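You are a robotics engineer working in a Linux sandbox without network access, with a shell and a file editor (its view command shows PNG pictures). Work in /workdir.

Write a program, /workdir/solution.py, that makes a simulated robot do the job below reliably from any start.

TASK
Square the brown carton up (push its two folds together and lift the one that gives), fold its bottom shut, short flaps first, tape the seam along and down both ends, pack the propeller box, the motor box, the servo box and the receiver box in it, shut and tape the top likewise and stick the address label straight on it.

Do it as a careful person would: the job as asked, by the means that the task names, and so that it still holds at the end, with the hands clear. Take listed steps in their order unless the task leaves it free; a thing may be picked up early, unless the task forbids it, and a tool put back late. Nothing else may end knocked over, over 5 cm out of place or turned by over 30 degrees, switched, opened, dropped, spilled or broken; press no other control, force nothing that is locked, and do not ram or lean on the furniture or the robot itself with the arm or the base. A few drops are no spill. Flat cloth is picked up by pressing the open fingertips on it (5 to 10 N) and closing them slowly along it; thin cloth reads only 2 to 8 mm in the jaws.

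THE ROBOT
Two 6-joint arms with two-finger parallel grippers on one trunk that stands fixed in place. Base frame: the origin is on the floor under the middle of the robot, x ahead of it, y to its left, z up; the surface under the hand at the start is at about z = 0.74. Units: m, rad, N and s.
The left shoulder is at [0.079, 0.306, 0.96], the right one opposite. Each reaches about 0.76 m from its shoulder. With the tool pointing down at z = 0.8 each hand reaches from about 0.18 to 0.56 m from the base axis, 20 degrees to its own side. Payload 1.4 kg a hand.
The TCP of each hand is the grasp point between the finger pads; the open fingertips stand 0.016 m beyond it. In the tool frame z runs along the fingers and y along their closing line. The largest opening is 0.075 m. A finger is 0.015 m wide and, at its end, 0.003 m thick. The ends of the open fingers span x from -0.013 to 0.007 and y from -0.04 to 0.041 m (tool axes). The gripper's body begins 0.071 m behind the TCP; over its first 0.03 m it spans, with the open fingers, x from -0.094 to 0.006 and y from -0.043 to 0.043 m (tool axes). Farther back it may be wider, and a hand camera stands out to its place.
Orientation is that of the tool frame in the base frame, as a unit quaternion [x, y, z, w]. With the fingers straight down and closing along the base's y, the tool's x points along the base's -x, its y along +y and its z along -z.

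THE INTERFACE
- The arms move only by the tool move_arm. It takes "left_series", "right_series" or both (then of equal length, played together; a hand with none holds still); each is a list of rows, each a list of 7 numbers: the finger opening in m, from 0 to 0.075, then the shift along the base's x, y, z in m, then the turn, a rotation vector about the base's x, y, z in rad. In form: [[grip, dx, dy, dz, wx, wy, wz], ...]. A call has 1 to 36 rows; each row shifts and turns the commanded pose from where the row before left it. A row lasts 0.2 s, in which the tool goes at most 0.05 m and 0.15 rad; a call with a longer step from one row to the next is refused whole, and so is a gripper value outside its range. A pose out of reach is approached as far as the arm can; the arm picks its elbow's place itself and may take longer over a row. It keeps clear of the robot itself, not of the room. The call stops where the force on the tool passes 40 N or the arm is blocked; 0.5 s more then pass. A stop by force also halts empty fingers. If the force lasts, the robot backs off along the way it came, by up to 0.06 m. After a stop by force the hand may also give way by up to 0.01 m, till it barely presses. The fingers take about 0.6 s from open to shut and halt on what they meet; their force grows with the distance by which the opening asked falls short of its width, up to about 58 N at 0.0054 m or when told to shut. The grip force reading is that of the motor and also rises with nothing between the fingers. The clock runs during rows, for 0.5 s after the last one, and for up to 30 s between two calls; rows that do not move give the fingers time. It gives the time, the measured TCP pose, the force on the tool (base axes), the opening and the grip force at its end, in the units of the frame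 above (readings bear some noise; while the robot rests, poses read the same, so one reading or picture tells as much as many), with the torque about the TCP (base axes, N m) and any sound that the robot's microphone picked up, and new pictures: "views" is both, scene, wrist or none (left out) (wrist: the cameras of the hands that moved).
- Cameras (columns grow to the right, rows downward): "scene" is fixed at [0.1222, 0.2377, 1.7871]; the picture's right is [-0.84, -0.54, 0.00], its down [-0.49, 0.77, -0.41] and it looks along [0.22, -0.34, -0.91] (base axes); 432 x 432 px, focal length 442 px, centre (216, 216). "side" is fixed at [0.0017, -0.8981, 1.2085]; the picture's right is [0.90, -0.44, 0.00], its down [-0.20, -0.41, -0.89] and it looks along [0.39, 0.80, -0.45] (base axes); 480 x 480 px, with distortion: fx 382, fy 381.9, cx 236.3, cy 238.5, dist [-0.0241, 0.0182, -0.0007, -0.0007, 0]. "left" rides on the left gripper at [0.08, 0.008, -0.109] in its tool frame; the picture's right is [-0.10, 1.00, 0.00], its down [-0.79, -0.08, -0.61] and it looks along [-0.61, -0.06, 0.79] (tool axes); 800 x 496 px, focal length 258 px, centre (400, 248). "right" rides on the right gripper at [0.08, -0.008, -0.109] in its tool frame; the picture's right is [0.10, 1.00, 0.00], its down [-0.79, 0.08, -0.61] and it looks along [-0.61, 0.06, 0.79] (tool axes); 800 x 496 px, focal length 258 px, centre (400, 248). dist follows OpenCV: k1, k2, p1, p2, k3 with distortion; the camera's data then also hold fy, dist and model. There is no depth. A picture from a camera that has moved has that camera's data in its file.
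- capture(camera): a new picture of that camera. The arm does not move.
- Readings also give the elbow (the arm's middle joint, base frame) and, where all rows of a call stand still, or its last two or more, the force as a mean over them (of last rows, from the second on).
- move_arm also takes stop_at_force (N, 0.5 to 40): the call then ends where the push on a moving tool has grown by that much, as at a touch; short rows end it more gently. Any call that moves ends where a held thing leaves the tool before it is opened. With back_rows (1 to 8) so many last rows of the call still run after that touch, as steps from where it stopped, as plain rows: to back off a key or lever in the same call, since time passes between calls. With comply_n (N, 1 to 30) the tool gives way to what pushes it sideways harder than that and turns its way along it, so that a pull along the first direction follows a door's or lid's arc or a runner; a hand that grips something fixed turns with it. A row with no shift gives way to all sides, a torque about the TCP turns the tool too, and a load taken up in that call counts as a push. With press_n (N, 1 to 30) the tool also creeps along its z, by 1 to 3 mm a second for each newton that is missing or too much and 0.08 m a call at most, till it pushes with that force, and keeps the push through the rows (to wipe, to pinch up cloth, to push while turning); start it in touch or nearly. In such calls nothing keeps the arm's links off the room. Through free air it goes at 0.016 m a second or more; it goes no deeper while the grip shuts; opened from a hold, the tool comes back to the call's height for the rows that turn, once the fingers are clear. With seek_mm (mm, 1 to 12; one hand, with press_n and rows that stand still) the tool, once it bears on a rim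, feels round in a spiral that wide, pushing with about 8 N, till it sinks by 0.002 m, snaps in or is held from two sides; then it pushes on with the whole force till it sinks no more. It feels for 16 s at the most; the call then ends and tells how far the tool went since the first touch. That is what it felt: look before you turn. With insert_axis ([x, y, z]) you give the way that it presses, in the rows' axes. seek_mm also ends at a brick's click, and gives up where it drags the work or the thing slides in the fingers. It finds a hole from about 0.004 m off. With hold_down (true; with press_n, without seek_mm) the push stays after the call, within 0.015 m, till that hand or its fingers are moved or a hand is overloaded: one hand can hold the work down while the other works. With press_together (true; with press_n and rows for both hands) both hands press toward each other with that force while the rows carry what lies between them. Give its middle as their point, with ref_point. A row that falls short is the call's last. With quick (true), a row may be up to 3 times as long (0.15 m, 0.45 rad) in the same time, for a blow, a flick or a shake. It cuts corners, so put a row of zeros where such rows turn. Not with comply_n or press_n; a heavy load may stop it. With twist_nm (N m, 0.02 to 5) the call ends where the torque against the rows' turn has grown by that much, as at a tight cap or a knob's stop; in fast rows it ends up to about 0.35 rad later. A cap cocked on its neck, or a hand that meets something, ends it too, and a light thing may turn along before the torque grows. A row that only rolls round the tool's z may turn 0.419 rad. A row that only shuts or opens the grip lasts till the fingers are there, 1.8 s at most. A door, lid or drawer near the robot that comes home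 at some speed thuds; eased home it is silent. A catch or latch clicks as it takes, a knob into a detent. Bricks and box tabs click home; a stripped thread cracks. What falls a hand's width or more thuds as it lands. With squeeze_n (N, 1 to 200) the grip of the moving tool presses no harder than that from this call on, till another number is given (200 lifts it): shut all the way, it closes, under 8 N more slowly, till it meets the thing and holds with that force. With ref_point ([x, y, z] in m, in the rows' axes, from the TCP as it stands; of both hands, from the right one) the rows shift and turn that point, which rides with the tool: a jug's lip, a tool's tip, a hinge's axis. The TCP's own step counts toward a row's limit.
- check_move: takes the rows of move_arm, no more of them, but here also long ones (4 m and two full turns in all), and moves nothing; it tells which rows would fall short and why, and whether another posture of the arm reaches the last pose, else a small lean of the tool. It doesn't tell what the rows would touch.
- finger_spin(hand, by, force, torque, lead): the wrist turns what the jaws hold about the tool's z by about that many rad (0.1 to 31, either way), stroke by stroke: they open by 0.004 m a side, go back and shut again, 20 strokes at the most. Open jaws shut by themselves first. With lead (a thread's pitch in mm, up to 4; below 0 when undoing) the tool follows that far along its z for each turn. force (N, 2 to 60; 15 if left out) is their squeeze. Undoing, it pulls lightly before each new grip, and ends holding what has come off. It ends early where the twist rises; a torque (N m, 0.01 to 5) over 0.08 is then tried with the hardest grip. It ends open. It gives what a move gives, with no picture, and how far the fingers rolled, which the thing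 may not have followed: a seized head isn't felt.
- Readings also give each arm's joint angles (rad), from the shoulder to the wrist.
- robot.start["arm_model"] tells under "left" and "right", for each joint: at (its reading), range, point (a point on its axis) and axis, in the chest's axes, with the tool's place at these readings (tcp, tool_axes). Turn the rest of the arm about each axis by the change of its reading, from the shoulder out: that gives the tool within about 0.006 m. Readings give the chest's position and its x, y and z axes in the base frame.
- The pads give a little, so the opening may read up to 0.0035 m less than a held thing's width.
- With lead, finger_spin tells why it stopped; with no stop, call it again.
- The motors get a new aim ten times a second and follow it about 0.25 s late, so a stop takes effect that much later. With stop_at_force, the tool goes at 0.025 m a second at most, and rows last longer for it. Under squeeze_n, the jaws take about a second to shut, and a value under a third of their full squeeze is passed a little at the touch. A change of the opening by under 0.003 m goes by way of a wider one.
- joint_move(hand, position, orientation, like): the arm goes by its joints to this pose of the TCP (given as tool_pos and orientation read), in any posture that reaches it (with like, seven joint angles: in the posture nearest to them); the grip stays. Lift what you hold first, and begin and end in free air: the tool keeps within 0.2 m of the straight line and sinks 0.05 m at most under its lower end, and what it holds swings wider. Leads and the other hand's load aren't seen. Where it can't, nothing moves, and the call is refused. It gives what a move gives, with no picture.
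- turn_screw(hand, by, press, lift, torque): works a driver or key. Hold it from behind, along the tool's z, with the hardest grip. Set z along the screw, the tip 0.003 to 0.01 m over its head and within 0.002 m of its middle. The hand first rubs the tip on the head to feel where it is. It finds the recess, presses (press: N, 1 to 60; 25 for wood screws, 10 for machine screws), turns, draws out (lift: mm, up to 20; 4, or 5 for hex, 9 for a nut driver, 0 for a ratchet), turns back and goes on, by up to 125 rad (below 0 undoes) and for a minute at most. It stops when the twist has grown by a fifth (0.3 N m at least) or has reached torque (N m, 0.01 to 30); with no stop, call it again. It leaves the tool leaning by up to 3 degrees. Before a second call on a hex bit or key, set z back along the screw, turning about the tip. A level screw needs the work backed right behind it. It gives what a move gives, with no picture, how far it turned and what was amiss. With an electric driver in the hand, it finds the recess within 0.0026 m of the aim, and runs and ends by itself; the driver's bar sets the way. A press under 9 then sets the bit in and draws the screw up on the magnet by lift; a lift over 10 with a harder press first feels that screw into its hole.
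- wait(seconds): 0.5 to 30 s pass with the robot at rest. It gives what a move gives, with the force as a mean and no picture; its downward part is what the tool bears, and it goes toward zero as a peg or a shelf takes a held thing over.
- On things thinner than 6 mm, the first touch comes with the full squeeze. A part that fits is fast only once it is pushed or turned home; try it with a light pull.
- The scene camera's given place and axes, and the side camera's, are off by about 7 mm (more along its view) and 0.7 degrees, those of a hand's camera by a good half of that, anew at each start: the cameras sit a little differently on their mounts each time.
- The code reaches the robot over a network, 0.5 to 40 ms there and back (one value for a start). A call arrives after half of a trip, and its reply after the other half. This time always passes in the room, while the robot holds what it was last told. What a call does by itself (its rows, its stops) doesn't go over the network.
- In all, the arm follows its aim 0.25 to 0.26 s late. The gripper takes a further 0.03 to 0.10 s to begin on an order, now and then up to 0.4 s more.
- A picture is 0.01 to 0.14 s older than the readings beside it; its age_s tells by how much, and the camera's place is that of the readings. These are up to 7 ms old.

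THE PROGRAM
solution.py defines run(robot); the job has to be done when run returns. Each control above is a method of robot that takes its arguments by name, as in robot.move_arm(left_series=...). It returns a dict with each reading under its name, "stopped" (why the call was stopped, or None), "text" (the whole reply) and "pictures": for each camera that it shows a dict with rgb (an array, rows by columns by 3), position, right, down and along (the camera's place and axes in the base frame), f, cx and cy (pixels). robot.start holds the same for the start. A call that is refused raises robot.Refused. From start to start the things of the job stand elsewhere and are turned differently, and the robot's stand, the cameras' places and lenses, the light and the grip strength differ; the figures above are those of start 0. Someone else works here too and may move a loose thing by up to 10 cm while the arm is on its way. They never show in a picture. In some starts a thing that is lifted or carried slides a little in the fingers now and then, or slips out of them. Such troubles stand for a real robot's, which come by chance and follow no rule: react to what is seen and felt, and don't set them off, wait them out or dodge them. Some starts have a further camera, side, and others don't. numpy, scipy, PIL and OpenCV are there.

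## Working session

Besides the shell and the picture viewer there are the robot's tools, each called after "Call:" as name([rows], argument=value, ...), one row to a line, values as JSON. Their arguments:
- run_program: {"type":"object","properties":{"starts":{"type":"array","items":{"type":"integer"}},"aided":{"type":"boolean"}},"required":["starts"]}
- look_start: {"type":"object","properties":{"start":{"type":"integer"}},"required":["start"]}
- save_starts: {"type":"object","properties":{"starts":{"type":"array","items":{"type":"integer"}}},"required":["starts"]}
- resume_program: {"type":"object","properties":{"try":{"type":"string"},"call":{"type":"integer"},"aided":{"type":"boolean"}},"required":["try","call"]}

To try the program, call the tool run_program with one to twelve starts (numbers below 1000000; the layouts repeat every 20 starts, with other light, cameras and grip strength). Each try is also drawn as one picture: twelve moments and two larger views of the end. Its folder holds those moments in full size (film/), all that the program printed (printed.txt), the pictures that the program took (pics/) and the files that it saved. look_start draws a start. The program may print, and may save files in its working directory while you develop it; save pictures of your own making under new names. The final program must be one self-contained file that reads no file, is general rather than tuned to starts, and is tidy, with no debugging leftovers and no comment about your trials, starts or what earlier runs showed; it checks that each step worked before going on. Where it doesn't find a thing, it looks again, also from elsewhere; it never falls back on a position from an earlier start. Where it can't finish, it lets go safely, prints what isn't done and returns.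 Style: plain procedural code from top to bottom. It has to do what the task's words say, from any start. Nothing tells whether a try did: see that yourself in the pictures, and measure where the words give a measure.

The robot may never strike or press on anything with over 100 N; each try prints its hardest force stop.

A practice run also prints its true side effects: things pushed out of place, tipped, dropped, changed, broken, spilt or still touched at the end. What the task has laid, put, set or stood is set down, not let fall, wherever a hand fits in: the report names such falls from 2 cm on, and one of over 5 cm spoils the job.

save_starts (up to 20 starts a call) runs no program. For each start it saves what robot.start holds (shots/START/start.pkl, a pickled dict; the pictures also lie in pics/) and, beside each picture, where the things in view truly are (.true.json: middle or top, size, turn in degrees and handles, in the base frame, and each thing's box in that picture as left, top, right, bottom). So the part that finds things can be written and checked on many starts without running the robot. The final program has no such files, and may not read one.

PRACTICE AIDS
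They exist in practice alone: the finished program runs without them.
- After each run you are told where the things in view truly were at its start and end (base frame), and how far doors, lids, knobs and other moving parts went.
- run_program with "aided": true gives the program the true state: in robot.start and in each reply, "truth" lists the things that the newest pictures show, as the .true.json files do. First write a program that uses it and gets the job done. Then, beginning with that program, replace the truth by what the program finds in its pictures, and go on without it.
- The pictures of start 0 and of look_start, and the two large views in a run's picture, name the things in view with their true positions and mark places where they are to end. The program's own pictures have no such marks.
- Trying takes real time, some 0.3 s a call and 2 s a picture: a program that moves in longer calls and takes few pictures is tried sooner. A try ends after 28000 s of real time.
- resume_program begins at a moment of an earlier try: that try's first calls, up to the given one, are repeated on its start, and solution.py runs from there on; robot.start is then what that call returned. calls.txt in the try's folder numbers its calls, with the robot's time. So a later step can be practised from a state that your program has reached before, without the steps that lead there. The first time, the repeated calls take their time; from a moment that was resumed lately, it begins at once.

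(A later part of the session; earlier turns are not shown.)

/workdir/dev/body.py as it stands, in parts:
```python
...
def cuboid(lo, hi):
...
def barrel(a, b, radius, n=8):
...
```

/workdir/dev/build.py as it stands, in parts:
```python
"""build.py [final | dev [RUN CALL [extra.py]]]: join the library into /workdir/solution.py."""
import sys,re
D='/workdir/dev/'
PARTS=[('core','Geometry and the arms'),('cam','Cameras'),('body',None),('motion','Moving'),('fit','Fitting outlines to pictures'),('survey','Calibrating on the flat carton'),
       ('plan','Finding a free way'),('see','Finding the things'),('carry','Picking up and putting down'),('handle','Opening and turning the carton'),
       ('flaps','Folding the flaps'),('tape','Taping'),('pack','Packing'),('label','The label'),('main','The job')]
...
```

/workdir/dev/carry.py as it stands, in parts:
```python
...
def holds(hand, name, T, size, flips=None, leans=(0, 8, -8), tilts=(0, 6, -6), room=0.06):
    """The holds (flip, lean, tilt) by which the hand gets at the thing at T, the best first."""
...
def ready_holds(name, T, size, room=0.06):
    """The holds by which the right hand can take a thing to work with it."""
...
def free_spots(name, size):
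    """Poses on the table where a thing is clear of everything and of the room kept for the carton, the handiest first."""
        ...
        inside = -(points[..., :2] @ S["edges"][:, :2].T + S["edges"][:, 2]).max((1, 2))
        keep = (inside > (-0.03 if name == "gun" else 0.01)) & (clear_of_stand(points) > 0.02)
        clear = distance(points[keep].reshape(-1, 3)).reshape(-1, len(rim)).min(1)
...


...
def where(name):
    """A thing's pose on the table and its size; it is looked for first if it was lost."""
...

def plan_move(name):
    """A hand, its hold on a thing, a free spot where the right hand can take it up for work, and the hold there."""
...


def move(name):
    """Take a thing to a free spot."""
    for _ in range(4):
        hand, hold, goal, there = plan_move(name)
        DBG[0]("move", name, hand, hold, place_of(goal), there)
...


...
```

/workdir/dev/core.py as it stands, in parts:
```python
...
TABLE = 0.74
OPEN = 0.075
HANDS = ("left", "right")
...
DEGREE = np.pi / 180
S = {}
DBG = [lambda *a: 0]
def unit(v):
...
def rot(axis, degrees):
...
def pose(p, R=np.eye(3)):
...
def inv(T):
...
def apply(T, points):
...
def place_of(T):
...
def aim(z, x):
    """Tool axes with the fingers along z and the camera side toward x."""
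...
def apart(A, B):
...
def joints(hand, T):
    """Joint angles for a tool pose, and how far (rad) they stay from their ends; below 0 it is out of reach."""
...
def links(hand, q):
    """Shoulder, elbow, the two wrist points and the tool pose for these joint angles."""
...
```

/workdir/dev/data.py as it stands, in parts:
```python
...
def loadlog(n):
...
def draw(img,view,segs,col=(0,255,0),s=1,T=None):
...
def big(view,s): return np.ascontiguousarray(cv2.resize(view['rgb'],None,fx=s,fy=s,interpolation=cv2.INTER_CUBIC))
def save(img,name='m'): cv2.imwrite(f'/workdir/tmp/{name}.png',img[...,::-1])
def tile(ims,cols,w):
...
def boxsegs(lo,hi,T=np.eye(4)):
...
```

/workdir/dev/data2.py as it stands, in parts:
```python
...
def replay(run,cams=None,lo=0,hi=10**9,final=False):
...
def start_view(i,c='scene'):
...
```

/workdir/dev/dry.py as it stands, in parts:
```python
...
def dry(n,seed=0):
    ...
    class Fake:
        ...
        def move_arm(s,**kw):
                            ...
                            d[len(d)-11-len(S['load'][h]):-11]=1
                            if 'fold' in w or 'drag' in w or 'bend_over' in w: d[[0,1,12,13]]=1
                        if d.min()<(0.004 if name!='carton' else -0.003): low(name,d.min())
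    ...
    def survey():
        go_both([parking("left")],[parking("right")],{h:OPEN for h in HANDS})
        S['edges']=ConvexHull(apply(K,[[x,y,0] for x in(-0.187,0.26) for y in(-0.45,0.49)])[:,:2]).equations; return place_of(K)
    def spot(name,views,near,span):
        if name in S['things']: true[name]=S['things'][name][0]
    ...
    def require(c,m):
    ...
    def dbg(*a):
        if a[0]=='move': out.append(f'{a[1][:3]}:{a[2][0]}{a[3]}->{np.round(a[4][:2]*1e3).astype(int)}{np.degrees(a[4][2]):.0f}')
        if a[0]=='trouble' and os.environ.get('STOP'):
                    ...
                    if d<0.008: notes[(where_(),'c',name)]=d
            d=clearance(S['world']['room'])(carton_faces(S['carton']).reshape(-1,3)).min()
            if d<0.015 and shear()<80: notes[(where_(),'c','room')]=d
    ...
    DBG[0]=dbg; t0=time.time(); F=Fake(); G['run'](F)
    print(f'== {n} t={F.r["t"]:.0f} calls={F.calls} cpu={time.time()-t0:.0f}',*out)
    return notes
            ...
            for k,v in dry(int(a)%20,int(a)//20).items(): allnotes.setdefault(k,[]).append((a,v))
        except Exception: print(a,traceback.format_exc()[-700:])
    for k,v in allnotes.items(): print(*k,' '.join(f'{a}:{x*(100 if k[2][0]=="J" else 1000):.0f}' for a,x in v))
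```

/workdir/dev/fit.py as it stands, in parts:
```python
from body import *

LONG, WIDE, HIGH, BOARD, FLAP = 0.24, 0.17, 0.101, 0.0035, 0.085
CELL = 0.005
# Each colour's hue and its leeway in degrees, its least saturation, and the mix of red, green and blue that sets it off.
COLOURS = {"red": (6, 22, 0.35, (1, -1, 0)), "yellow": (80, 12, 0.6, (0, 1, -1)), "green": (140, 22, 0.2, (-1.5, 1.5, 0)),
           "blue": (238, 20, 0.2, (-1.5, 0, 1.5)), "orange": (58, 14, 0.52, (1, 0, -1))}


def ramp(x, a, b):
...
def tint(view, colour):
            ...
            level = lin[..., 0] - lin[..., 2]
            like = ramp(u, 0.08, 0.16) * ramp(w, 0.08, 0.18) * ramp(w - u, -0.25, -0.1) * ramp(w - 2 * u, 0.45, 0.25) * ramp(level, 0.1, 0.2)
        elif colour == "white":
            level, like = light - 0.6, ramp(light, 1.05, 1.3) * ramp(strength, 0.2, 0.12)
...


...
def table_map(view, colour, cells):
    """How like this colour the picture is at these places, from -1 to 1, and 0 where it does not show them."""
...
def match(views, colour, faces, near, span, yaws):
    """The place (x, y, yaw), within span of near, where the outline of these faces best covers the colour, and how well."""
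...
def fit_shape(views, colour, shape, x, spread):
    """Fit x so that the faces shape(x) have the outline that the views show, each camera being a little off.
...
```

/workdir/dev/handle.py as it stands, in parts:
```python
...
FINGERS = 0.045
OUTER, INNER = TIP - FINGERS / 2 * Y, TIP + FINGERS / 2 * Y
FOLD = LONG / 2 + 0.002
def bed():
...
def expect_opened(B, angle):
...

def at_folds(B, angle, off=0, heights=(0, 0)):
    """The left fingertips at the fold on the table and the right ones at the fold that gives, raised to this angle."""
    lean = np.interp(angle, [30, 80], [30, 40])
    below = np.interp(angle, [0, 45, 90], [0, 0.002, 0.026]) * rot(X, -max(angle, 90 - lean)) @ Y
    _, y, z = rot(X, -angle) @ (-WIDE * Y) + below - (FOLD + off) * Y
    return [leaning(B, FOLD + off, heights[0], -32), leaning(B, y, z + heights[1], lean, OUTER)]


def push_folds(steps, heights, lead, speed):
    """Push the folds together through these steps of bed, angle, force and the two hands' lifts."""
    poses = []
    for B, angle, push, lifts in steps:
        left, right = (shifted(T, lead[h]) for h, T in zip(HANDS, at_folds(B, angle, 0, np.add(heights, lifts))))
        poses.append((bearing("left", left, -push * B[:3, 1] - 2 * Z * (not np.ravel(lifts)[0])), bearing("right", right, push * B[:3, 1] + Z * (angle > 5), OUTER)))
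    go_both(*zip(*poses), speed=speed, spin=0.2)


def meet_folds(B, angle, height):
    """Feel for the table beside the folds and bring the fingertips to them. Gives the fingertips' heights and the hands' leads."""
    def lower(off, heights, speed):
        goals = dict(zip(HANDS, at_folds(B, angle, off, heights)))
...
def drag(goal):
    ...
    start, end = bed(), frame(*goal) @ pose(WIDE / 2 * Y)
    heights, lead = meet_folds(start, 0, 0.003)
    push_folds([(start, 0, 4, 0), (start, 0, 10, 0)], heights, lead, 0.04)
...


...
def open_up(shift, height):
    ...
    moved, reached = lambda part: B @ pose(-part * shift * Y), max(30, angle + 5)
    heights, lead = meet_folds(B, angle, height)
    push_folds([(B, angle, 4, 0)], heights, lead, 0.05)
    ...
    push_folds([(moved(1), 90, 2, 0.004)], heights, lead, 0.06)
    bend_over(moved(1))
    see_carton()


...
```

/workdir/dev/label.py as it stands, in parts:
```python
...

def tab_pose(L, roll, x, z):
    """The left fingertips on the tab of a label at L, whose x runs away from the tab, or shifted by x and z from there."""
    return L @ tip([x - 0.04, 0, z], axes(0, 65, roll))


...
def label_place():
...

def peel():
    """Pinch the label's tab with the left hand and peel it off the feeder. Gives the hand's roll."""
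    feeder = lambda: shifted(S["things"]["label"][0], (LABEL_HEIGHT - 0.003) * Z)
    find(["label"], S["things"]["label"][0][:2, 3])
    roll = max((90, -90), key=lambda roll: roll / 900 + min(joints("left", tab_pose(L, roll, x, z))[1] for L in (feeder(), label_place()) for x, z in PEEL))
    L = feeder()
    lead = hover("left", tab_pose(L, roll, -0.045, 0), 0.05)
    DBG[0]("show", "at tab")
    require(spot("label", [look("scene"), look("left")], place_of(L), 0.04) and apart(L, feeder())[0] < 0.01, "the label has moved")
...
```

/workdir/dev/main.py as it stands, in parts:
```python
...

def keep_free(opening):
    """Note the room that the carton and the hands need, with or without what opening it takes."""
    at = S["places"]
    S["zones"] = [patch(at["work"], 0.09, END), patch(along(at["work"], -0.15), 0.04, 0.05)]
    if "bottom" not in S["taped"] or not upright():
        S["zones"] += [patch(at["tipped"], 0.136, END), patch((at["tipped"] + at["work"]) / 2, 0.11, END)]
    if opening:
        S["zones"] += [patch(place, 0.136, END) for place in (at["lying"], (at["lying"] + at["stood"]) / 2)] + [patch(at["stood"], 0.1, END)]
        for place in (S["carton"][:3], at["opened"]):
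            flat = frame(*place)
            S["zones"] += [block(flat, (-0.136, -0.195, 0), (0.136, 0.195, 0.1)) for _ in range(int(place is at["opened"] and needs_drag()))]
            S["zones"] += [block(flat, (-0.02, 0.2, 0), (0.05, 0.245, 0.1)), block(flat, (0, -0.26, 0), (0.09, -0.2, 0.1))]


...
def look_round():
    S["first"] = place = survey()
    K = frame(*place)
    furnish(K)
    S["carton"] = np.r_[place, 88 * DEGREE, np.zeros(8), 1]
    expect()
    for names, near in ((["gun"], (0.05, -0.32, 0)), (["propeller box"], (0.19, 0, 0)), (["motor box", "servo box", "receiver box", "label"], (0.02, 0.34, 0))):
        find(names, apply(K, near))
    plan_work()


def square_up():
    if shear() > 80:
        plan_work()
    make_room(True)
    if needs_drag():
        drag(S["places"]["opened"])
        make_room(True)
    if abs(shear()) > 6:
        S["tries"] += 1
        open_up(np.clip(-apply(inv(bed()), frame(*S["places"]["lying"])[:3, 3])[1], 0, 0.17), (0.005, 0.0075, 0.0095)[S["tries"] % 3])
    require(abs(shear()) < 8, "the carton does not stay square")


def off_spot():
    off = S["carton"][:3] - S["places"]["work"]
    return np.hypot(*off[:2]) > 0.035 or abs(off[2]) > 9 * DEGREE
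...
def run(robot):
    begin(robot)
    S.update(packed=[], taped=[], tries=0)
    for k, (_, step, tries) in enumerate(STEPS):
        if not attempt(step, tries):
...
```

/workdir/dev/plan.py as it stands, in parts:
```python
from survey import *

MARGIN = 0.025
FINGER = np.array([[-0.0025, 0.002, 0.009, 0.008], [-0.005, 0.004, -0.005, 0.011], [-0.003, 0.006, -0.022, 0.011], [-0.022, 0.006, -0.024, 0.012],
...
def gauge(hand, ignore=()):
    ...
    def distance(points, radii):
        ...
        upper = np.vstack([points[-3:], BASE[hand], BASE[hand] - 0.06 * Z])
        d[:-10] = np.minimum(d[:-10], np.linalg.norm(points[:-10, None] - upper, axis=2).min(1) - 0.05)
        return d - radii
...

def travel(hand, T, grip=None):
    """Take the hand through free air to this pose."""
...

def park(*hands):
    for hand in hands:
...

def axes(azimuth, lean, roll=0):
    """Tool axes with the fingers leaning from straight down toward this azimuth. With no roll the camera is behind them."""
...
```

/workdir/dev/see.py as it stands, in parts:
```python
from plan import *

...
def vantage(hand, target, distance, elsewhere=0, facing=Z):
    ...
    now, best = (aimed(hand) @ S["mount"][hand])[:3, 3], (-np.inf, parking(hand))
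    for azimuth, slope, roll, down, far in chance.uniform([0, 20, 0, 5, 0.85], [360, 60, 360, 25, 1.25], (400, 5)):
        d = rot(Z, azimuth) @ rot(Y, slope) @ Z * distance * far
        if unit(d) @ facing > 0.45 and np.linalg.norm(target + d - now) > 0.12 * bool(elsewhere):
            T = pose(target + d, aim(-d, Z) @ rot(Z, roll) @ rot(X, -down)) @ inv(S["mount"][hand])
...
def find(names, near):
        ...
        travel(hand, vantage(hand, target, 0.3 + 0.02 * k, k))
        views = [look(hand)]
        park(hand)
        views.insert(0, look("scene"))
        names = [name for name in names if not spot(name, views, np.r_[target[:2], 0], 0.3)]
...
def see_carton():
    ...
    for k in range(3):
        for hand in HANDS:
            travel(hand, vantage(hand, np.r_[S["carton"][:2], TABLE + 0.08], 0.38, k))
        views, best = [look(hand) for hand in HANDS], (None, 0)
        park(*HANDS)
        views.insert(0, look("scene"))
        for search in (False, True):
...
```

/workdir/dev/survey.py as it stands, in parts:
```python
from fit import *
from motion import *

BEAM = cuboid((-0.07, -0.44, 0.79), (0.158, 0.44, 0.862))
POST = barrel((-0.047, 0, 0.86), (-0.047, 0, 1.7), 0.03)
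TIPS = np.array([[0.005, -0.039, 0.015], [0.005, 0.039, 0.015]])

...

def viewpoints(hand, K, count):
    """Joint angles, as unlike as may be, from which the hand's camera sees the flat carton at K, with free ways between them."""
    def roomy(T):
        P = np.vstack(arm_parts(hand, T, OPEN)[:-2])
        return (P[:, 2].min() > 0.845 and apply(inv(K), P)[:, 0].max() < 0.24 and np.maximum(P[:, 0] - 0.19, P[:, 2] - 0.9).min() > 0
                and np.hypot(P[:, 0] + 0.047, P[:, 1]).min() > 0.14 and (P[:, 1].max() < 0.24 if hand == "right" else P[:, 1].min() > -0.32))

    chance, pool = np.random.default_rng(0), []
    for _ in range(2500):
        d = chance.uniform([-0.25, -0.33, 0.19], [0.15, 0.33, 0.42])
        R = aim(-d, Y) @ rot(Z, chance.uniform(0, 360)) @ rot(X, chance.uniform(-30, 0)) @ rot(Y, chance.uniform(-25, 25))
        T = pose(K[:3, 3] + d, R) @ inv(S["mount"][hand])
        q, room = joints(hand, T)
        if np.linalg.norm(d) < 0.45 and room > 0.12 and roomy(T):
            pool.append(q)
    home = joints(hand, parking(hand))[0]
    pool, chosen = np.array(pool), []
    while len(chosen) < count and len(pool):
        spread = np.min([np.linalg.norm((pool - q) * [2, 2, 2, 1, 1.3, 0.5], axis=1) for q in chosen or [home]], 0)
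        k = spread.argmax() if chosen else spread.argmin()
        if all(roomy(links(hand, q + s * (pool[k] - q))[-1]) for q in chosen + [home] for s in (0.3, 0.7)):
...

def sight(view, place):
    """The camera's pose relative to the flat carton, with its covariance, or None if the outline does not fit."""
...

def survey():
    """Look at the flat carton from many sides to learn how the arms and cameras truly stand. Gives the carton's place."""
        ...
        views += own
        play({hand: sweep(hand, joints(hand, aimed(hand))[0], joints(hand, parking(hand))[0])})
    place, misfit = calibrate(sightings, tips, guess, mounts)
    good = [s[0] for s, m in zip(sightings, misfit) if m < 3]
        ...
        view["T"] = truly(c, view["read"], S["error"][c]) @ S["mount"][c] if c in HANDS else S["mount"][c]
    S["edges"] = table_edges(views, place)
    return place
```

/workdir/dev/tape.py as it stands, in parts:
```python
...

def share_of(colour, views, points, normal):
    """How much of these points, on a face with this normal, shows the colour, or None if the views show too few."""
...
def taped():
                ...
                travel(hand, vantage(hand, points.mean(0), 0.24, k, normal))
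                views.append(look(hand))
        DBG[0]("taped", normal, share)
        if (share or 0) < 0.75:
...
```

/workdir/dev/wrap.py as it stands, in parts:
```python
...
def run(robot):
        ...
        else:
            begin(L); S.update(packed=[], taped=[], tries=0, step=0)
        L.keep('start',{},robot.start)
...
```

```bash
cd /workdir/dev; mkdir -p ../tmp/bak1; cp *.py ../tmp/bak1/; python3 - <<'EOF'
import re
def sub(f,a,b,n=1):
    s=open(f).read(); assert s.count(a)>=1,(f,a); open(f,'w').write(s.replace(a,b) if n==0 else s.replace(a,b,n))
def cut(f,name):
    s=open(f).read(); m=re.search(r'^def %s\(.*?(?=^\S|\Z)'%name,s,flags=re.M|re.S); open(f,'w').write((s[:m.start()]+s[m.end():]).rstrip('\n')+'\n'); return m.group(0).rstrip('\n')+'\n\n\n'
sweep,parking=cut('survey.py','sweep'),cut('survey.py','parking')
sub('survey.py','''from fit import *
from motion import *

BEAM = cuboid((-0.07, -0.44, 0.79), (0.158, 0.44, 0.862))
POST = barrel((-0.047, 0, 0.86), (-0.047, 0, 1.7), 0.03)
''','''from fit import *
from plan import *

''')
sub('plan.py','from survey import *\n\n','''from body import *
from motion import *

BEAM = cuboid((-0.07, -0.44, 0.79), (0.158, 0.44, 0.862))
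POST = cuboid((-0.08, -0.03, 0.86), (-0.015, 0.03, 1.7))
''')
sub('plan.py','def travel(',sweep+'def travel(')
sub('plan.py','def park(',parking+'def park(')
cut('plan.py','furnish')
sub('plan.py','def axes(','''def furnish():
    """Note the table and the robot's stand."""
    S["world"] = {"table": [block(np.eye(4), (-1, -2, 0.5), (2, 2, TABLE))], "stand": [block(np.eye(4), part[0], part[-1]) for part in (BEAM, POST)]}


def axes(''')
sub('plan.py',"axis=2).min(1) - 0.05)","axis=2).min(1) - 0.072)")
sub('see.py','from plan import *','from survey import *')
sub('build.py',"""('fit','Fitting outlines to pictures'),('survey','Calibrating on the flat carton'),
       ('plan','Finding a free way'),""","""('plan','Finding a free way'),('fit','Fitting outlines to pictures'),
       ('survey','Calibrating on the flat carton'),""")
cut('survey.py','viewpoints')
sub('survey.py','def sight(','''def viewpoints(hand, K, count):
    """Poses, as unlike as may be, from which the hand's camera sees the flat carton at K."""
    chance, distance, pool = np.random.default_rng(0), gauge(hand), []
    for _ in range(2500):
        d = chance.uniform([-0.25, -0.33, 0.19], [0.15, 0.33, 0.42])
        R = aim(-d, Y) @ rot(Z, chance.uniform(0, 360)) @ rot(X, chance.uniform(-30, 0)) @ rot(Y, chance.uniform(-25, 25))
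        q, room = joints(hand, pose(K[:3, 3] + d, R) @ inv(S["mount"][hand]))
        if np.linalg.norm(d) < 0.45 and room > 0.12 and distance(*balls(hand, q, OPEN)).min() > MARGIN:
            pool.append(q)
    pool, home, chosen = np.array(pool), joints(hand, parking(hand))[0], []
    for _ in range(count):
        spread = np.min([np.linalg.norm((pool - q) * [2, 2, 2, 1, 1.3, 0.5], axis=1) for q in chosen or [home]], 0)
        chosen.append(pool[spread.argmax() if chosen else spread.argmin()])
    order = [home]
    while chosen:
        order.append(chosen.pop(np.argmin([np.abs(q - order[-1]).max() for q in chosen])))
    return [links(hand, q)[-1] for q in order[1:]]


def sight(''')
sub('survey.py','''    for hand in HANDS:
        own = []
        for q in viewpoints(hand, frame(*place), 8):
            play({hand: sweep(hand, joints(hand, aimed(hand))[0], q)})
''','''    S["world"]["unseen"] = [block(np.eye(4), (0, -2, TABLE), (2, 2, TABLE + 0.085))]
    S["world"]["leaflet"] = [block(frame(*place) @ pose(0.22 * X, rot(Y, 20)), (0, -0.35, 0), (0.3, 0.35, 0.36))]
    for hand in HANDS:
        own = []
        for T in viewpoints(hand, frame(*place), 8):
            travel(hand, T)
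''')
sub('survey.py','''        play({hand: sweep(hand, joints(hand, aimed(hand))[0], joints(hand, parking(hand))[0])})
''','''        park(hand)
''')
sub('survey.py','''    S["edges"] = table_edges(views, place)
''','''    S["edges"] = table_edges(views, place)
    find_leaflet(views, place)
''')
sub('survey.py','def survey(','''def find_leaflet(views, place):
    """Note where the leaflet leans behind the carton. If it is not made out, the room where it may stand stays barred."""
    def sheet(length):
        return np.array([[[0, -0.211, 0], [0, 0.211, 0], [0, 0.211, length], [0, -0.211, length]]]) @ rot(Y, 30).T + 0.003 * Z

    near = place_of(frame(*place) @ pose(0.28 * X))
    near = match(views, "white", sheet(0.05), near, 0.14, near[2] + np.radians(np.arange(-30, 31, 3)))[0]
    at, share, doubt = fit_shape(views, "white", lambda x: apply(frame(*x), sheet(0.301)), near, [0.03, 0.03, 0.1])
    DBG[0]("leaflet", place_of(inv(frame(*place)) @ frame(*near)), place_of(inv(frame(*place)) @ frame(*at)), np.degrees(at[2]), share)
    if share > 0.55:
        S["world"]["leaflet"] = [block(frame(*at) @ pose(0 * X, rot(Y, 30)), (-0.005, -0.215, 0), (0.2, 0.215, 0.305))]


def survey(''')
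sub('main.py','''    K = frame(*place)
    furnish(K)
''','''    K = frame(*place)
''')
sub('main.py','''        find(names, apply(K, near))
''','''        find(names, apply(K, near))
    del S["world"]["unseen"]
''')
sub('main.py','''    begin(robot)
''','''    begin(robot)
    furnish()
''')
sub('wrap.py','begin(L); S.update','begin(L); furnish(); S.update')
sub('fit.py','ramp(level, 0.1, 0.2)','ramp(level, 0.06, 0.11)')
sub('fit.py','''        elif colour == "white":''','''        elif colour == "redness":
            level, like = u, (u + 3) / 4
        elif colour == "white":''')
sub('fit.py',''',
           "blue": (238, 20, 0.2, (-1.5, 0, 1.5)), "orange": (58, 14, 0.52, (1, 0, -1))}''',''',
           "blue": (238, 20, 0.2, (-1.5, 0, 1.5))}''')
sub('see.py','[0, 20, 0, 5, 0.85], [360, 60, 360, 25, 1.25]','[0, 20, 0, 14, 0.85], [360, 60, 360, 28, 1.25]')
EOF
cat > t_leaf.py <<'EOF'
from data2 import *
from see import *
import sys,time
DBG[0]=lambda *a:print(*a)
ims=[]
for r in sys.argv[1:]:
    d,L=loadlog(r); k=[e[0] for e in L if 'edges' in e[4]][0]
    V=list(replay(r,('left','right','scene'),2,k-2,True)); t0=time.time()
    find_leaflet(V,S['first']); print(time.time()-t0)
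    im=big(V[0],1); draw(im,V[0],boxsegs(-S['world']['leaflet'][0][1],S['world']['leaflet'][0][1],inv(S['world']['leaflet'][0][0])))
    from scipy.spatial import HalfspaceIntersection as HI
    P=HI(S['edges'],S['first'][:2]).intersections; P=P[ConvexHull(P).vertices]; P=np.c_[P,np.full(len(P),TABLE)]; draw(im,V[0],zip(P,np.roll(P,1,0)),(255,0,0))
    ims.append(im)
save(tile(ims,4,400))
EOF
python3 t_leaf.py 067_start2 067_start6
```

```text
leaflet [ 0.2811 -0.0049  0.    ] [ 0.2816 -0.0019 -0.0061] -12.804405067190679 0.8251173708920188
5.807378768920898
leaflet [ 0.2694  0.0337 -0.1047] [ 0.2608  0.0326 -0.0774] -13.712368001712704 0.7035532994923858
6.221991062164307
```

View /workdir/tmp/m.png

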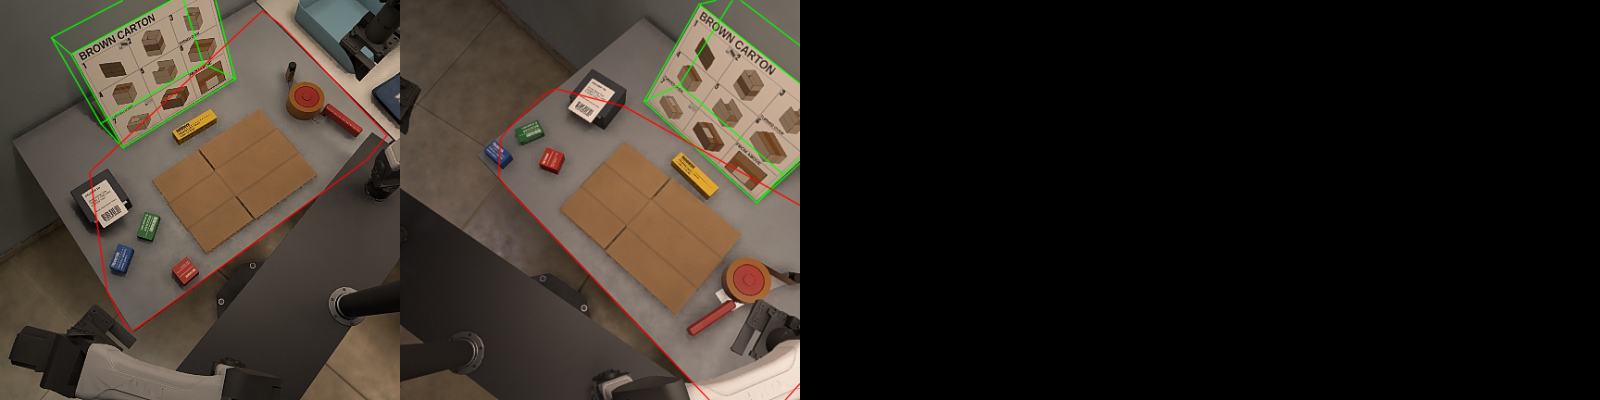

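```bash
cd /workdir/dev; cat > ed.py <<'EOF'
import re
def sub(f,a,b,n=1):
    s=open(f).read(); assert s.count(a)>=1,(f,a); open(f,'w').write(s.replace(a,b) if n==0 else s.replace(a,b,n))
def cut(f,name,new=''):
    s=open(f).read(); m=re.search(r'^def %s\(.*?(?=^\S|\Z)'%name,s,flags=re.M|re.S); new=new.strip('\n')+'\n\n\n' if new else ''
    open(f,'w').write((s[:m.start()]+new+s[m.end():]).rstrip('\n')+'\n'); return m.group(0).rstrip('\n')+'\n\n\n'
EOF
python3 - <<'EOF'
from ed import *
cut('handle.py','leaning','''
def leaning(B, y, z, lean, part=TIP, pitch=0):
    """The tool's pose with this part at y and z over the bed, its fingers leaning to the left and pitched ahead."""
    R = rot(X, lean) @ rot(Y, -pitch) @ aim(-Z, -X)
    return B @ pose([0, y, z] - R @ part, R)
''')
cut('handle.py','at_folds','''
def at_folds(B, angle, off=0, heights=(0, 0)):
    """The left fingertips at the fold on the table and the right ones at the fold that gives, raised to this angle."""
    at = lambda *values: np.interp(angle, [35, 60, 80, 90], values)
    _, y, z = rot(X, -angle) @ ((at(0, 0.002, 0.007, 0.011) - WIDE) * Y) - (FOLD + off) * Y
    return [leaning(B, FOLD + off, heights[0], at(-16, -24, -32, -32), TIP, S["pitch"][0]),
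            leaning(B, y, z + heights[1], at(30, 26, 16, 12), OUTER, S["pitch"][1] * at(1, 0.5, 0, 0))]


def choose_pitches(places):
    """Pitch each hand as little as keeps it clear of things and in reach at these beds and angles."""
    def merit(k, pitch):
        S["pitch"] = pitch, pitch
        hand, poses = HANDS[k], [joints(HANDS[k], at_folds(B, angle, 0.012)[k]) for B, angle in places]
        clear = min(gauge(hand, ("table", "carton", *HANDS))(*balls(hand, q, k * FINGERS)).min() for q, _ in poses)
        return min(clear, 0.015) + 0.1 * min(0.12, *[room for _, room in poses]) - 0.0001 * abs(pitch)

    S["pitch"] = [max(range(-24, 31, 6), key=lambda pitch: merit(k, pitch)) for k in (0, 1)]
    DBG[0]("pitch", S["pitch"])
''')
sub('handle.py','''    heights, lead = meet_folds(start, 0, 0.003)''','''    choose_pitches([(start, 0), (end, 0)])
    heights, lead = meet_folds(start, 0, 0.003)''')
sub('handle.py','''    heights, lead = meet_folds(B, angle, height)''','''    choose_pitches([(B, angle), (B, 60), (moved(1), 90)])
    heights, lead = meet_folds(B, angle, height)''')
cut('handle.py','bend_over','''
def on_top(B, angle, height, push=0):
    """The right fingertip on the upper wall, near its right end."""
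    _, y, z = rot(X, -angle) @ (-WIDE * Y) + [0, 0.04 - LONG / 2, 0.007 + height]
    return bearing("right", leaning(B, y, z, 4, INNER), -push * Z, INNER)


def bend_over(B, angle):
    """Press on the upper wall, take it along far past square and hold it there, so that the creases come to rest square."""
    go("right", on_top(B, angle, 0, 12), speed=0.04)
    height = (apply(measured("right"), INNER) - apply(on_top(B, angle, 0), INNER))[2]
    DBG[0]("height", height)
    expect_opened(B, 90)
    if max(apart(aimed("left"), parking("left"))) > 0.03:
        go("left", *[leaning(B, FOLD + y, z, -32, TIP, S["pitch"][0]) for y, z in ((0.02, 0.02), (0.035, 0.1))], speed=0.1)
        park("left")
    for angles, seconds in ((np.linspace(angle, 135, 8), 10), (np.linspace(135, 91, 7), 2)):
        go("right", *[on_top(B, a, height, np.interp(a, [105, 130], [11, 5])) for a in angles], speed=0.08)
        DBG[0]("show", "bent")
        pause(seconds)
    go("right", on_top(B, 91, height), on_top(B, 91, 0.05), speed=0.05)
    see_carton()


def bend_again():
    """Set the creases of a carton that stands open but not square."""
    B, angle = bed(), 90 - shear()
    hover("right", on_top(B, angle, 0.03), FINGERS)
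    check_unmoved()
    bend_over(B, angle)
''')
sub('handle.py','''    bend_over(moved(1))
    see_carton()
''','''    bend_over(moved(1), 90)
''')
cut('main.py','keep_free','''
def keep_free(opening):
    """Note the room that the carton and the hands need, with or without what opening it takes."""
    at = S["places"]
    S["zones"] = [patch(at["work"], 0.09, END), patch(along(at["work"], -0.15), 0.04, 0.05)]
    if not upright():
        S["zones"] += [patch(at["tipped"], 0.136, END), patch((at["tipped"] + at["work"]) / 2, 0.11, END), patch(along(at["tipped"], 0.15), 0.06, 0.03)]
    if opening:
        S["zones"] += [patch(place, 0.136, END) for place in (at["lying"], (at["lying"] + at["stood"]) / 2)] + [patch(at["stood"], 0.1, END)]
        S["zones"] += [patch(at["opened"], 0.136, 0.195)] * int(needs_drag())
        for flat in (frame(*S["carton"][:3]), frame(*at["opened"])):
            S["zones"] += [block(flat, (-0.02, 0.2, 0), (0.04, 0.24, 0.1)), block(flat, (0, -0.26, 0), (0.09, -0.2, 0.1))]
''')
cut('main.py','square_up','''
def square_up():
    if shear() > 80:
        plan_work()
    if needs_drag():
        make_room(True)
        drag(S["places"]["opened"])
    if shear() > 30:
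        make_room(True)
        S["tries"] += 1
        open_up(np.clip(-apply(inv(bed()), frame(*S["places"]["lying"])[:3, 3])[1], 0, 0.17), (0.0045, 0.006, 0.008)[S["tries"] % 3])
    if 6 < shear() <= 30:
        bend_again()
    require(abs(shear()) < 9, "the carton does not stay square")
''')
cut('carry.py','plan_move','''
def plan_move(name, for_work):
    """A hand, its hold on a thing, a free spot and the hold there. The right hand can take it up there for work, if may or must be."""
    T, size = where(name)
    tilts = (0, 6, -6) if name == "gun" else (0, 8, -8, 16, -16, 24, -24)
    takes = [(hand, hold) for hand in HANDS for hold in holds(hand, name, T, size, None, (0, 10, -10, 20, -20), tilts)[:4]]
    spots = free_spots(name, size)
    for handy, most in ((True, 8), (True, 24), (for_work, 24)):
        for goal in spots:
            if not handy or ready_holds(name, goal, size, 0.15):
                for hand, hold in takes:
                    puts = abs(hold[2]) <= most and holds(hand, name, goal, size, hold[:1] * (name == "gun"), hold[1:2], tilts[:1 + 2 * (name != "gun")])
                    if puts:
                        return hand, hold, goal, puts[0]
    raise Trouble(f"there is no place to put the {name}")
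''')
sub('carry.py','def move(name):','def move(name, for_work):')
sub('carry.py','= plan_move(name)','= plan_move(name, for_work)')
sub('carry.py','            move(name)','            move(name, True)')
sub('main.py','                move(name)','                move(name, False)')
sub('carry.py','(-0.03 if name == "gun" else 0.01)','(-0.02 if name == "gun" else 0.01)')
cut('tape.py','share_of')
cut('tape.py','taped','''
def tape_share(views, points, across, normal):
    """How much of this line, on a face with this normal, is redder than the card on both sides, or None if the views show too little."""
    strips, votes = points + np.array([-0.058, 0, 0.058])[:, None, None] * across, np.zeros(len(points))
    for view in views:
        if unit(view["T"][:3, 3] - points.mean(0)) @ normal > 0.45:
            redness = table_map(view, "redness", strips)
            if redness[::2].any():
                votes += (redness[1] != 0) * np.where(redness[1] > np.median(redness[::2][redness[::2] != 0]) + 0.025, 1, -0.9)
    return (votes[votes != 0] > 0).mean() if (votes != 0).mean() > 0.6 else None


def taped():
    """Look whether tape runs along the seam and down both ends."""
    views, (F, top) = see_carton(), carton_frame()
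    stretches = [("right", np.linspace([0, -0.11, 0], [0, 0.11, 0], 24), Z)]
    stretches += [(hand, np.linspace([0, s * END, -0.012], [0, s * END, -0.03], 8), s * F[:3, 1]) for hand, s in zip(HANDS, (1, -1))]
    for hand, points, normal in stretches:
        points = apply(F, points + (top + BOARD) * Z)
        for k in range(4):
            share = tape_share(views, points, F[:3, 0], normal)
            DBG[0]("taped", normal, share)
            if (share or 0) > 0.7:
                break
            if k == 3 or (k and share is not None):
                return False
            travel(hand, vantage(hand, points.mean(0), 0.24, k, normal))
            views = [look(hand)]
            park(hand)
    return True
''')
sub('tape.py','''            views = [look(hand)]
            park(hand)''','''            views.append(look(hand))
            park(hand)''')
sub('see.py','unit(d) @ facing > 0.45','unit(d) @ facing > 0.5')
sub('label.py','''def tab_pose(L, roll, x, z):
    """The left fingertips on the tab of a label at L, whose x runs away from the tab, or shifted by x and z from there."""
    return L @ tip([x - 0.04, 0, z], axes(0, 65, roll))''','''def tab_pose(L, R, x, z):
    """The left fingertips, with the axes R, on the tab of a label at L, or shifted by x and z from there."""
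    return L @ tip([x - 0.04, 0, z], R)''')
sub('label.py','''    roll = max((90, -90), key=lambda roll: roll / 900 + min(joints("left", tab_pose(L, roll, x, z))[1] for L in (feeder(), label_place()) for x, z in PEEL))
    L = feeder()
''','''    L = feeder()
    roll = tab_axes(L)
''')
sub('label.py','def peel():','''def tab_axes(L):
    """The left hand's axes, relative to the label at L, that suit both peeling it and laying it down."""
    def merit(skew, roll):
        poses = [joints("left", tab_pose(at, axes(skew, 65, roll), x, z)) for at in (L, label_place()) for x, z in ((-0.05, 0), (0, 0), *PEEL[-2:])]
        clear = min(gauge("left", ("label",))(*balls("left", q, 0.05)).min() for q, _ in poses[:4])
        return min(clear, 0.02) + 0.1 * min(0.15, *[room for _, room in poses]) - 0.0001 * abs(skew) + 0.00002 * roll

    skew, roll = max(((skew, roll) for skew in range(-40, 41, 10) for roll in (90, -90)), key=lambda choice: merit(*choice))
    DBG[0]("pitch", (skew, roll))
    return axes(skew, 65, roll)


def peel():''')
s=open('label.py').read(); a,b=s.split('def peel():'); open('label.py','w').write(a+'def peel():'+b.replace("hand's roll","hand's axes relative to it").replace('roll','R'))
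sub('dry.py',"return place_of(K)\n","S['world']['unseen']=[]; S['world']['leaflet']=[block(frame(*LEAF[n])@pose(0*X,rot(Y,30)),(-0.005,-0.215,0),(0.2,0.215,0.305))]; return place_of(K)\n")
sub('dry.py',"S['world']['room']","S['world']['stand']+S['world']['leaflet']")
sub('dry.py',"VERB=","LEAF=pickle.load(open('/workdir/tmp/leaf.pkl','rb'))\nVERB=")
sub('dry.py',"        if a[0]=='move':","        if a[0]=='pitch': out.append(str(a[1]).replace(' ',''))\n        if a[0]=='move':")
EOF
cat > t_leaf2.py <<'EOF'
from data2 import *
from see import *
import pickle
sheet=lambda l:np.array([[[0,-0.211,0],[0,0.211,0],[0,0.211,l],[0,-0.211,l]]])@rot(Y,30).T+0.003*Z
out={}; ims=[]
for n in range(20):
    v=start_view(n); K=frame(*find_flat(v)); best=(0,)
    for dx in(0.24,0.27,0.3,0.33):
        for dy in(-0.08,-0.04,0,0.04,0.08):
            p=place_of(K@pose([dx,dy,0])); p[2]=-13*DEGREE
            x,sh,_=fit_shape([v],'white',lambda x:apply(frame(*x),sheet(0.301)),p,[0.03,0.03,0.05])
            if sh>best[0]: best=(sh,x)
    out[n]=best[1]; print(n,round(best[0],2),best[1][:2],round(np.degrees(best[1][2])),place_of(inv(K)@frame(*best[1]))[:2])
pickle.dump(out,open('/workdir/tmp/leaf.pkl','wb'))
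EOF
python3 t_leaf2.py
```

```text
0 0.95 [ 0.604  -0.3529] -13 [ 0.282  -0.0012]
1 0.8 [ 0.6129 -0.1272] -12 [ 0.2821 -0.0003]
2 0.94 [ 0.6595 -0.1815] -13 [ 0.2798 -0.0018]
3 0.96 [ 0.7006 -0.2078] -10 [0.2565 0.0457]
4 0.93 [ 0.6073 -0.2825] -12 [ 0.3142 -0.0179]
5 0.83 [ 0.632 -0.252] -13 [ 0.2789 -0.0354]
6 0.88 [ 0.7157 -0.2025] -14 [0.2645 0.0371]
7 0.86 [ 0.6022 -0.2286] -13 [ 0.2786 -0.002 ]
8 0.72 [ 0.5934 -0.1851] -11 [ 0.2622 -0.0016]
9 0.73 [ 0.5942 -0.2683] -12 [0.2726 0.0043]
10 0.94 [ 0.6472 -0.2321] -12 [0.2599 0.0316]
11 0.76 [ 0.5802 -0.1704] -14 [0.2676 0.0379]
12 0.97 [ 0.7124 -0.2371] -12 [ 0.2509 -0.003 ]
13 0.8 [ 0.6541 -0.2165] -12 [0.3155 0.0471]
14 0.93 [ 0.6057 -0.3171] -13 [ 0.2473 -0.0234]
15 0.64 [ 0.6406 -0.1189] -10 [ 0.2894 -0.0417]
16 0.9 [ 0.5525 -0.2765] -13 [ 0.2981 -0.0403]
17 0.97 [ 0.6588 -0.2809] -14 [ 0.2842 -0.0017]
18 0.55 [ 0.5904 -0.2204] -13 [ 0.2719 -0.058 ]
19 0.54 [ 0.6573 -0.2819] -13 [ 0.2781 -0.0004]
```

```bash
cd /workdir/dev; export OMP_NUM_THREADS=1 OPENBLAS_NUM_THREADS=1; (python3 dry.py 0 1 3 4 6 7 9 10 11 12 > ../tmp/d1.txt 2>&1 &) ; timeout 570 python3 dry.py 13 14 15 16 17 19 8 5 18 > ../tmp/d2.txt 2>&1; cat ../tmp/d1.txt ../tmp/d2.txt | cut -c1-420
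```

```text
13 k,v in dry(int(a)%20,int(a)//20).items(): allnotes.setdefault(k,[]).append((a,v))
               ~~~^^^^^^^^^^^^^^^^^^^^^^
  File "/workdir/dev/dry.py", line 79, in dry
    DBG[0]=dbg; t0=time.time(); F=Fake(); G['run'](F)
                                          ~~~~~~~~^^^
  File "lib", line 2069, in run
  File "lib", line 2042, in attempt
  File "lib", line 1939, in look_round
  File "lib", line 969, in find
  File "lib", line 473, in travel
  File "lib", line 293, in play
  File "/workdir/dev/dry.py", line 39, in move_arm
    d=clearance(bl)(P)-r
      ~~~~~~~~~~~~~^^^
  File "lib", line 390, in distance
IndexError: too many indices for array: array is 1-dimensional, but 3 were indexed

14 k,v in dry(int(a)%20,int(a)//20).items(): allnotes.setdefault(k,[]).append((a,v))
               ~~~^^^^^^^^^^^^^^^^^^^^^^
  File "/workdir/dev/dry.py", line 79, in dry
    DBG[0]=dbg; t0=time.time(); F=Fake(); G['run'](F)
                                          ~~~~~~~~^^^
  File "lib", line 2069, in run
  File "lib", line 2042, in attempt
  File "lib", line 1939, in look_round
  File "lib", line 969, in find
  File "lib", line 473, in travel
  File "lib", line 293, in play
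  File "/workdir/dev/dry.py", line 39, in move_arm
    d=clearance(bl)(P)-r
      ~~~~~~~~~~~~~^^^
  File "lib", line 390, in distance
IndexError: too many indices for array: array is 1-dimensional, but 3 were indexed

15 k,v in dry(int(a)%20,int(a)//20).items(): allnotes.setdefault(k,[]).append((a,v))
               ~~~^^^^^^^^^^^^^^^^^^^^^^
  File "/workdir/dev/dry.py", line 79, in dry
    DBG[0]=dbg; t0=time.time(); F=Fake(); G['run'](F)
                                          ~~~~~~~~^^^
  File "lib", line 2069, in run
  File "lib", line 2042, in attempt
  File "lib", line 1939, in look_round
  File "lib", line 969, in find
  File "lib", line 473, in travel
  File "lib", line 293, in play
  File "/workdir/dev/dry.py", line 39, in move_arm
    d=clearance(bl)(P)-r
      ~~~~~~~~~~~~~^^^
  File "lib", line 390, in distance
IndexError: too many indices for array: array is 1-dimensional, but 3 were indexed

16 k,v in dry(int(a)%20,int(a)//20).items(): allnotes.setdefault(k,[]).append((a,v))
               ~~~^^^^^^^^^^^^^^^^^^^^^^
  File "/workdir/dev/dry.py", line 79, in dry
    DBG[0]=dbg; t0=time.time(); F=Fake(); G['run'](F)
                                          ~~~~~~~~^^^
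  File "lib", line 2069, in run
  File "lib", line 2042, in attempt
  File "lib", line 1939, in look_round
  File "lib", line 969, in find
  File "lib", line 473, in travel
  File "lib", line 293, in play
  File "/workdir/dev/dry.py", line 39, in move_arm
    d=clearance(bl)(P)-r
      ~~~~~~~~~~~~~^^^
  File "lib", line 390, in distance
IndexError: too many indices for array: array is 1-dimensional, but 3 were indexed

17 k,v in dry(int(a)%20,int(a)//20).items(): allnotes.setdefault(k,[]).append((a,v))
               ~~~^^^^^^^^^^^^^^^^^^^^^^
  File "/workdir/dev/dry.py", line 79, in dry
    DBG[0]=dbg; t0=time.time(); F=Fake(); G['run'](F)
                                          ~~~~~~~~^^^
  File "lib", line 2069, in run
  File "lib", line 2042, in attempt
  File "lib", line 1939, in look_round
  File "lib", line 969, in find
  File "lib", line 473, in travel
  File "lib", line 293, in play
  File "/workdir/dev/dry.py", line 39, in move_arm
    d=clearance(bl)(P)-r
      ~~~~~~~~~~~~~^^^
  File "lib", line 390, in distance
IndexError: too many indices for array: array is 1-dimensional, but 3 were indexed

19 k,v in dry(int(a)%20,int(a)//20).items(): allnotes.setdefault(k,[]).append((a,v))
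               ~~~^^^^^^^^^^^^^^^^^^^^^^
  File "/workdir/dev/dry.py", line 79, in dry
    DBG[0]=dbg; t0=time.time(); F=Fake(); G['run'](F)
                                          ~~~~~~~~^^^
  File "lib", line 2069, in run
  File "lib", line 2042, in attempt
  File "lib", line 1939, in look_round
  File "lib", line 969, in find
  File "lib", line 473, in travel
  File "lib", line 293, in play
  File "/workdir/dev/dry.py", line 39, in move_arm
    d=clearance(bl)(P)-r
      ~~~~~~~~~~~~~^^^
  File "lib", line 390, in distance
IndexError: too many indices for array: array is 1-dimensional, but 3 were indexed

8 k,v in dry(int(a)%20,int(a)//20).items(): allnotes.setdefault(k,[]).append((a,v))
               ~~~^^^^^^^^^^^^^^^^^^^^^^
  File "/workdir/dev/dry.py", line 79, in dry
    DBG[0]=dbg; t0=time.time(); F=Fake(); G['run'](F)
                                          ~~~~~~~~^^^
  File "lib", line 2069, in run
  File "lib", line 2042, in attempt
  File "lib", line 1939, in look_round
  File "lib", line 969, in find
  File "lib", line 473, in travel
  File "lib", line 293, in play
  File "/workdir/dev/dry.py", line 39, in move_arm
    d=clearance(bl)(P)-r
      ~~~~~~~~~~~~~^^^
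  File "lib", line 390, in distance
IndexError: too many indices for array: array is 1-dimensional, but 3 were indexed

5 k,v in dry(int(a)%20,int(a)//20).items(): allnotes.setdefault(k,[]).append((a,v))
               ~~~^^^^^^^^^^^^^^^^^^^^^^
  File "/workdir/dev/dry.py", line 79, in dry
    DBG[0]=dbg; t0=time.time(); F=Fake(); G['run'](F)
                                          ~~~~~~~~^^^
  File "lib", line 2069, in run
  File "lib", line 2042, in attempt
  File "lib", line 1939, in look_round
  File "lib", line 969, in find
  File "lib", line 473, in travel
  File "lib", line 293, in play
  File "/workdir/dev/dry.py", line 39, in move_arm
    d=clearance(bl)(P)-r
      ~~~~~~~~~~~~~^^^
  File "lib", line 390, in distance
IndexError: too many indices for array: array is 1-dimensional, but 3 were indexed

18 k,v in dry(int(a)%20,int(a)//20).items(): allnotes.setdefault(k,[]).append((a,v))
               ~~~^^^^^^^^^^^^^^^^^^^^^^
  File "/workdir/dev/dry.py", line 79, in dry
    DBG[0]=dbg; t0=time.time(); F=Fake(); G['run'](F)
                                          ~~~~~~~~^^^
  File "lib", line 2069, in run
  File "lib", line 2042, in attempt
  File "lib", line 1939, in look_round
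  File "lib", line 969, in find
  File "lib", line 473, in travel
  File "lib", line 293, in play
  File "/workdir/dev/dry.py", line 39, in move_arm
    d=clearance(bl)(P)-r
      ~~~~~~~~~~~~~^^^
  File "lib", line 390, in distance
IndexError: too many indices for array: array is 1-dimensional, but 3 were indexed
```

```bash
cd /workdir/dev; pkill -f dry.py; python3 - <<'EOF'
from ed import *
sub('dry.py',"S['world']['unseen']=[];","S['world']['unseen']=[block(np.eye(4),(0,-2,TABLE),(2,2,TABLE+0.085))];")
sub('dry.py',"print(a,traceback.format_exc()[-700:])","print(a,traceback.format_exc()[-500:]); break")
sub('dry.py',"""cpu={time.time()-t0:.0f}',*out)""","""cpu={time.time()-t0:.0f}',*out,flush=True)""")
EOF
cat > D <<'EOF'
#!/bin/bash
# D "layouts" "layouts": two dry runs side by side
cd /workdir/dev; export OMP_NUM_THREADS=1 OPENBLAS_NUM_THREADS=1
python3 dry.py $1 > ../tmp/d1.txt 2>&1 & python3 dry.py $2 > ../tmp/d2.txt 2>&1; wait
cat ../tmp/d1.txt ../tmp/d2.txt | grep "^==" | cut -c1-420; cat ../tmp/d1.txt ../tmp/d2.txt | grep -v "^==" | sort | cut -c1-150
EOF
chmod +x D; ./D "0 1 3 4 6 7 11 12" "13 14 15 16 9 10 17 8"
```

```text
Still running in the background as job /tmp/bash_jobs.1000/b39f7c88b666 (pid 10951).
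```

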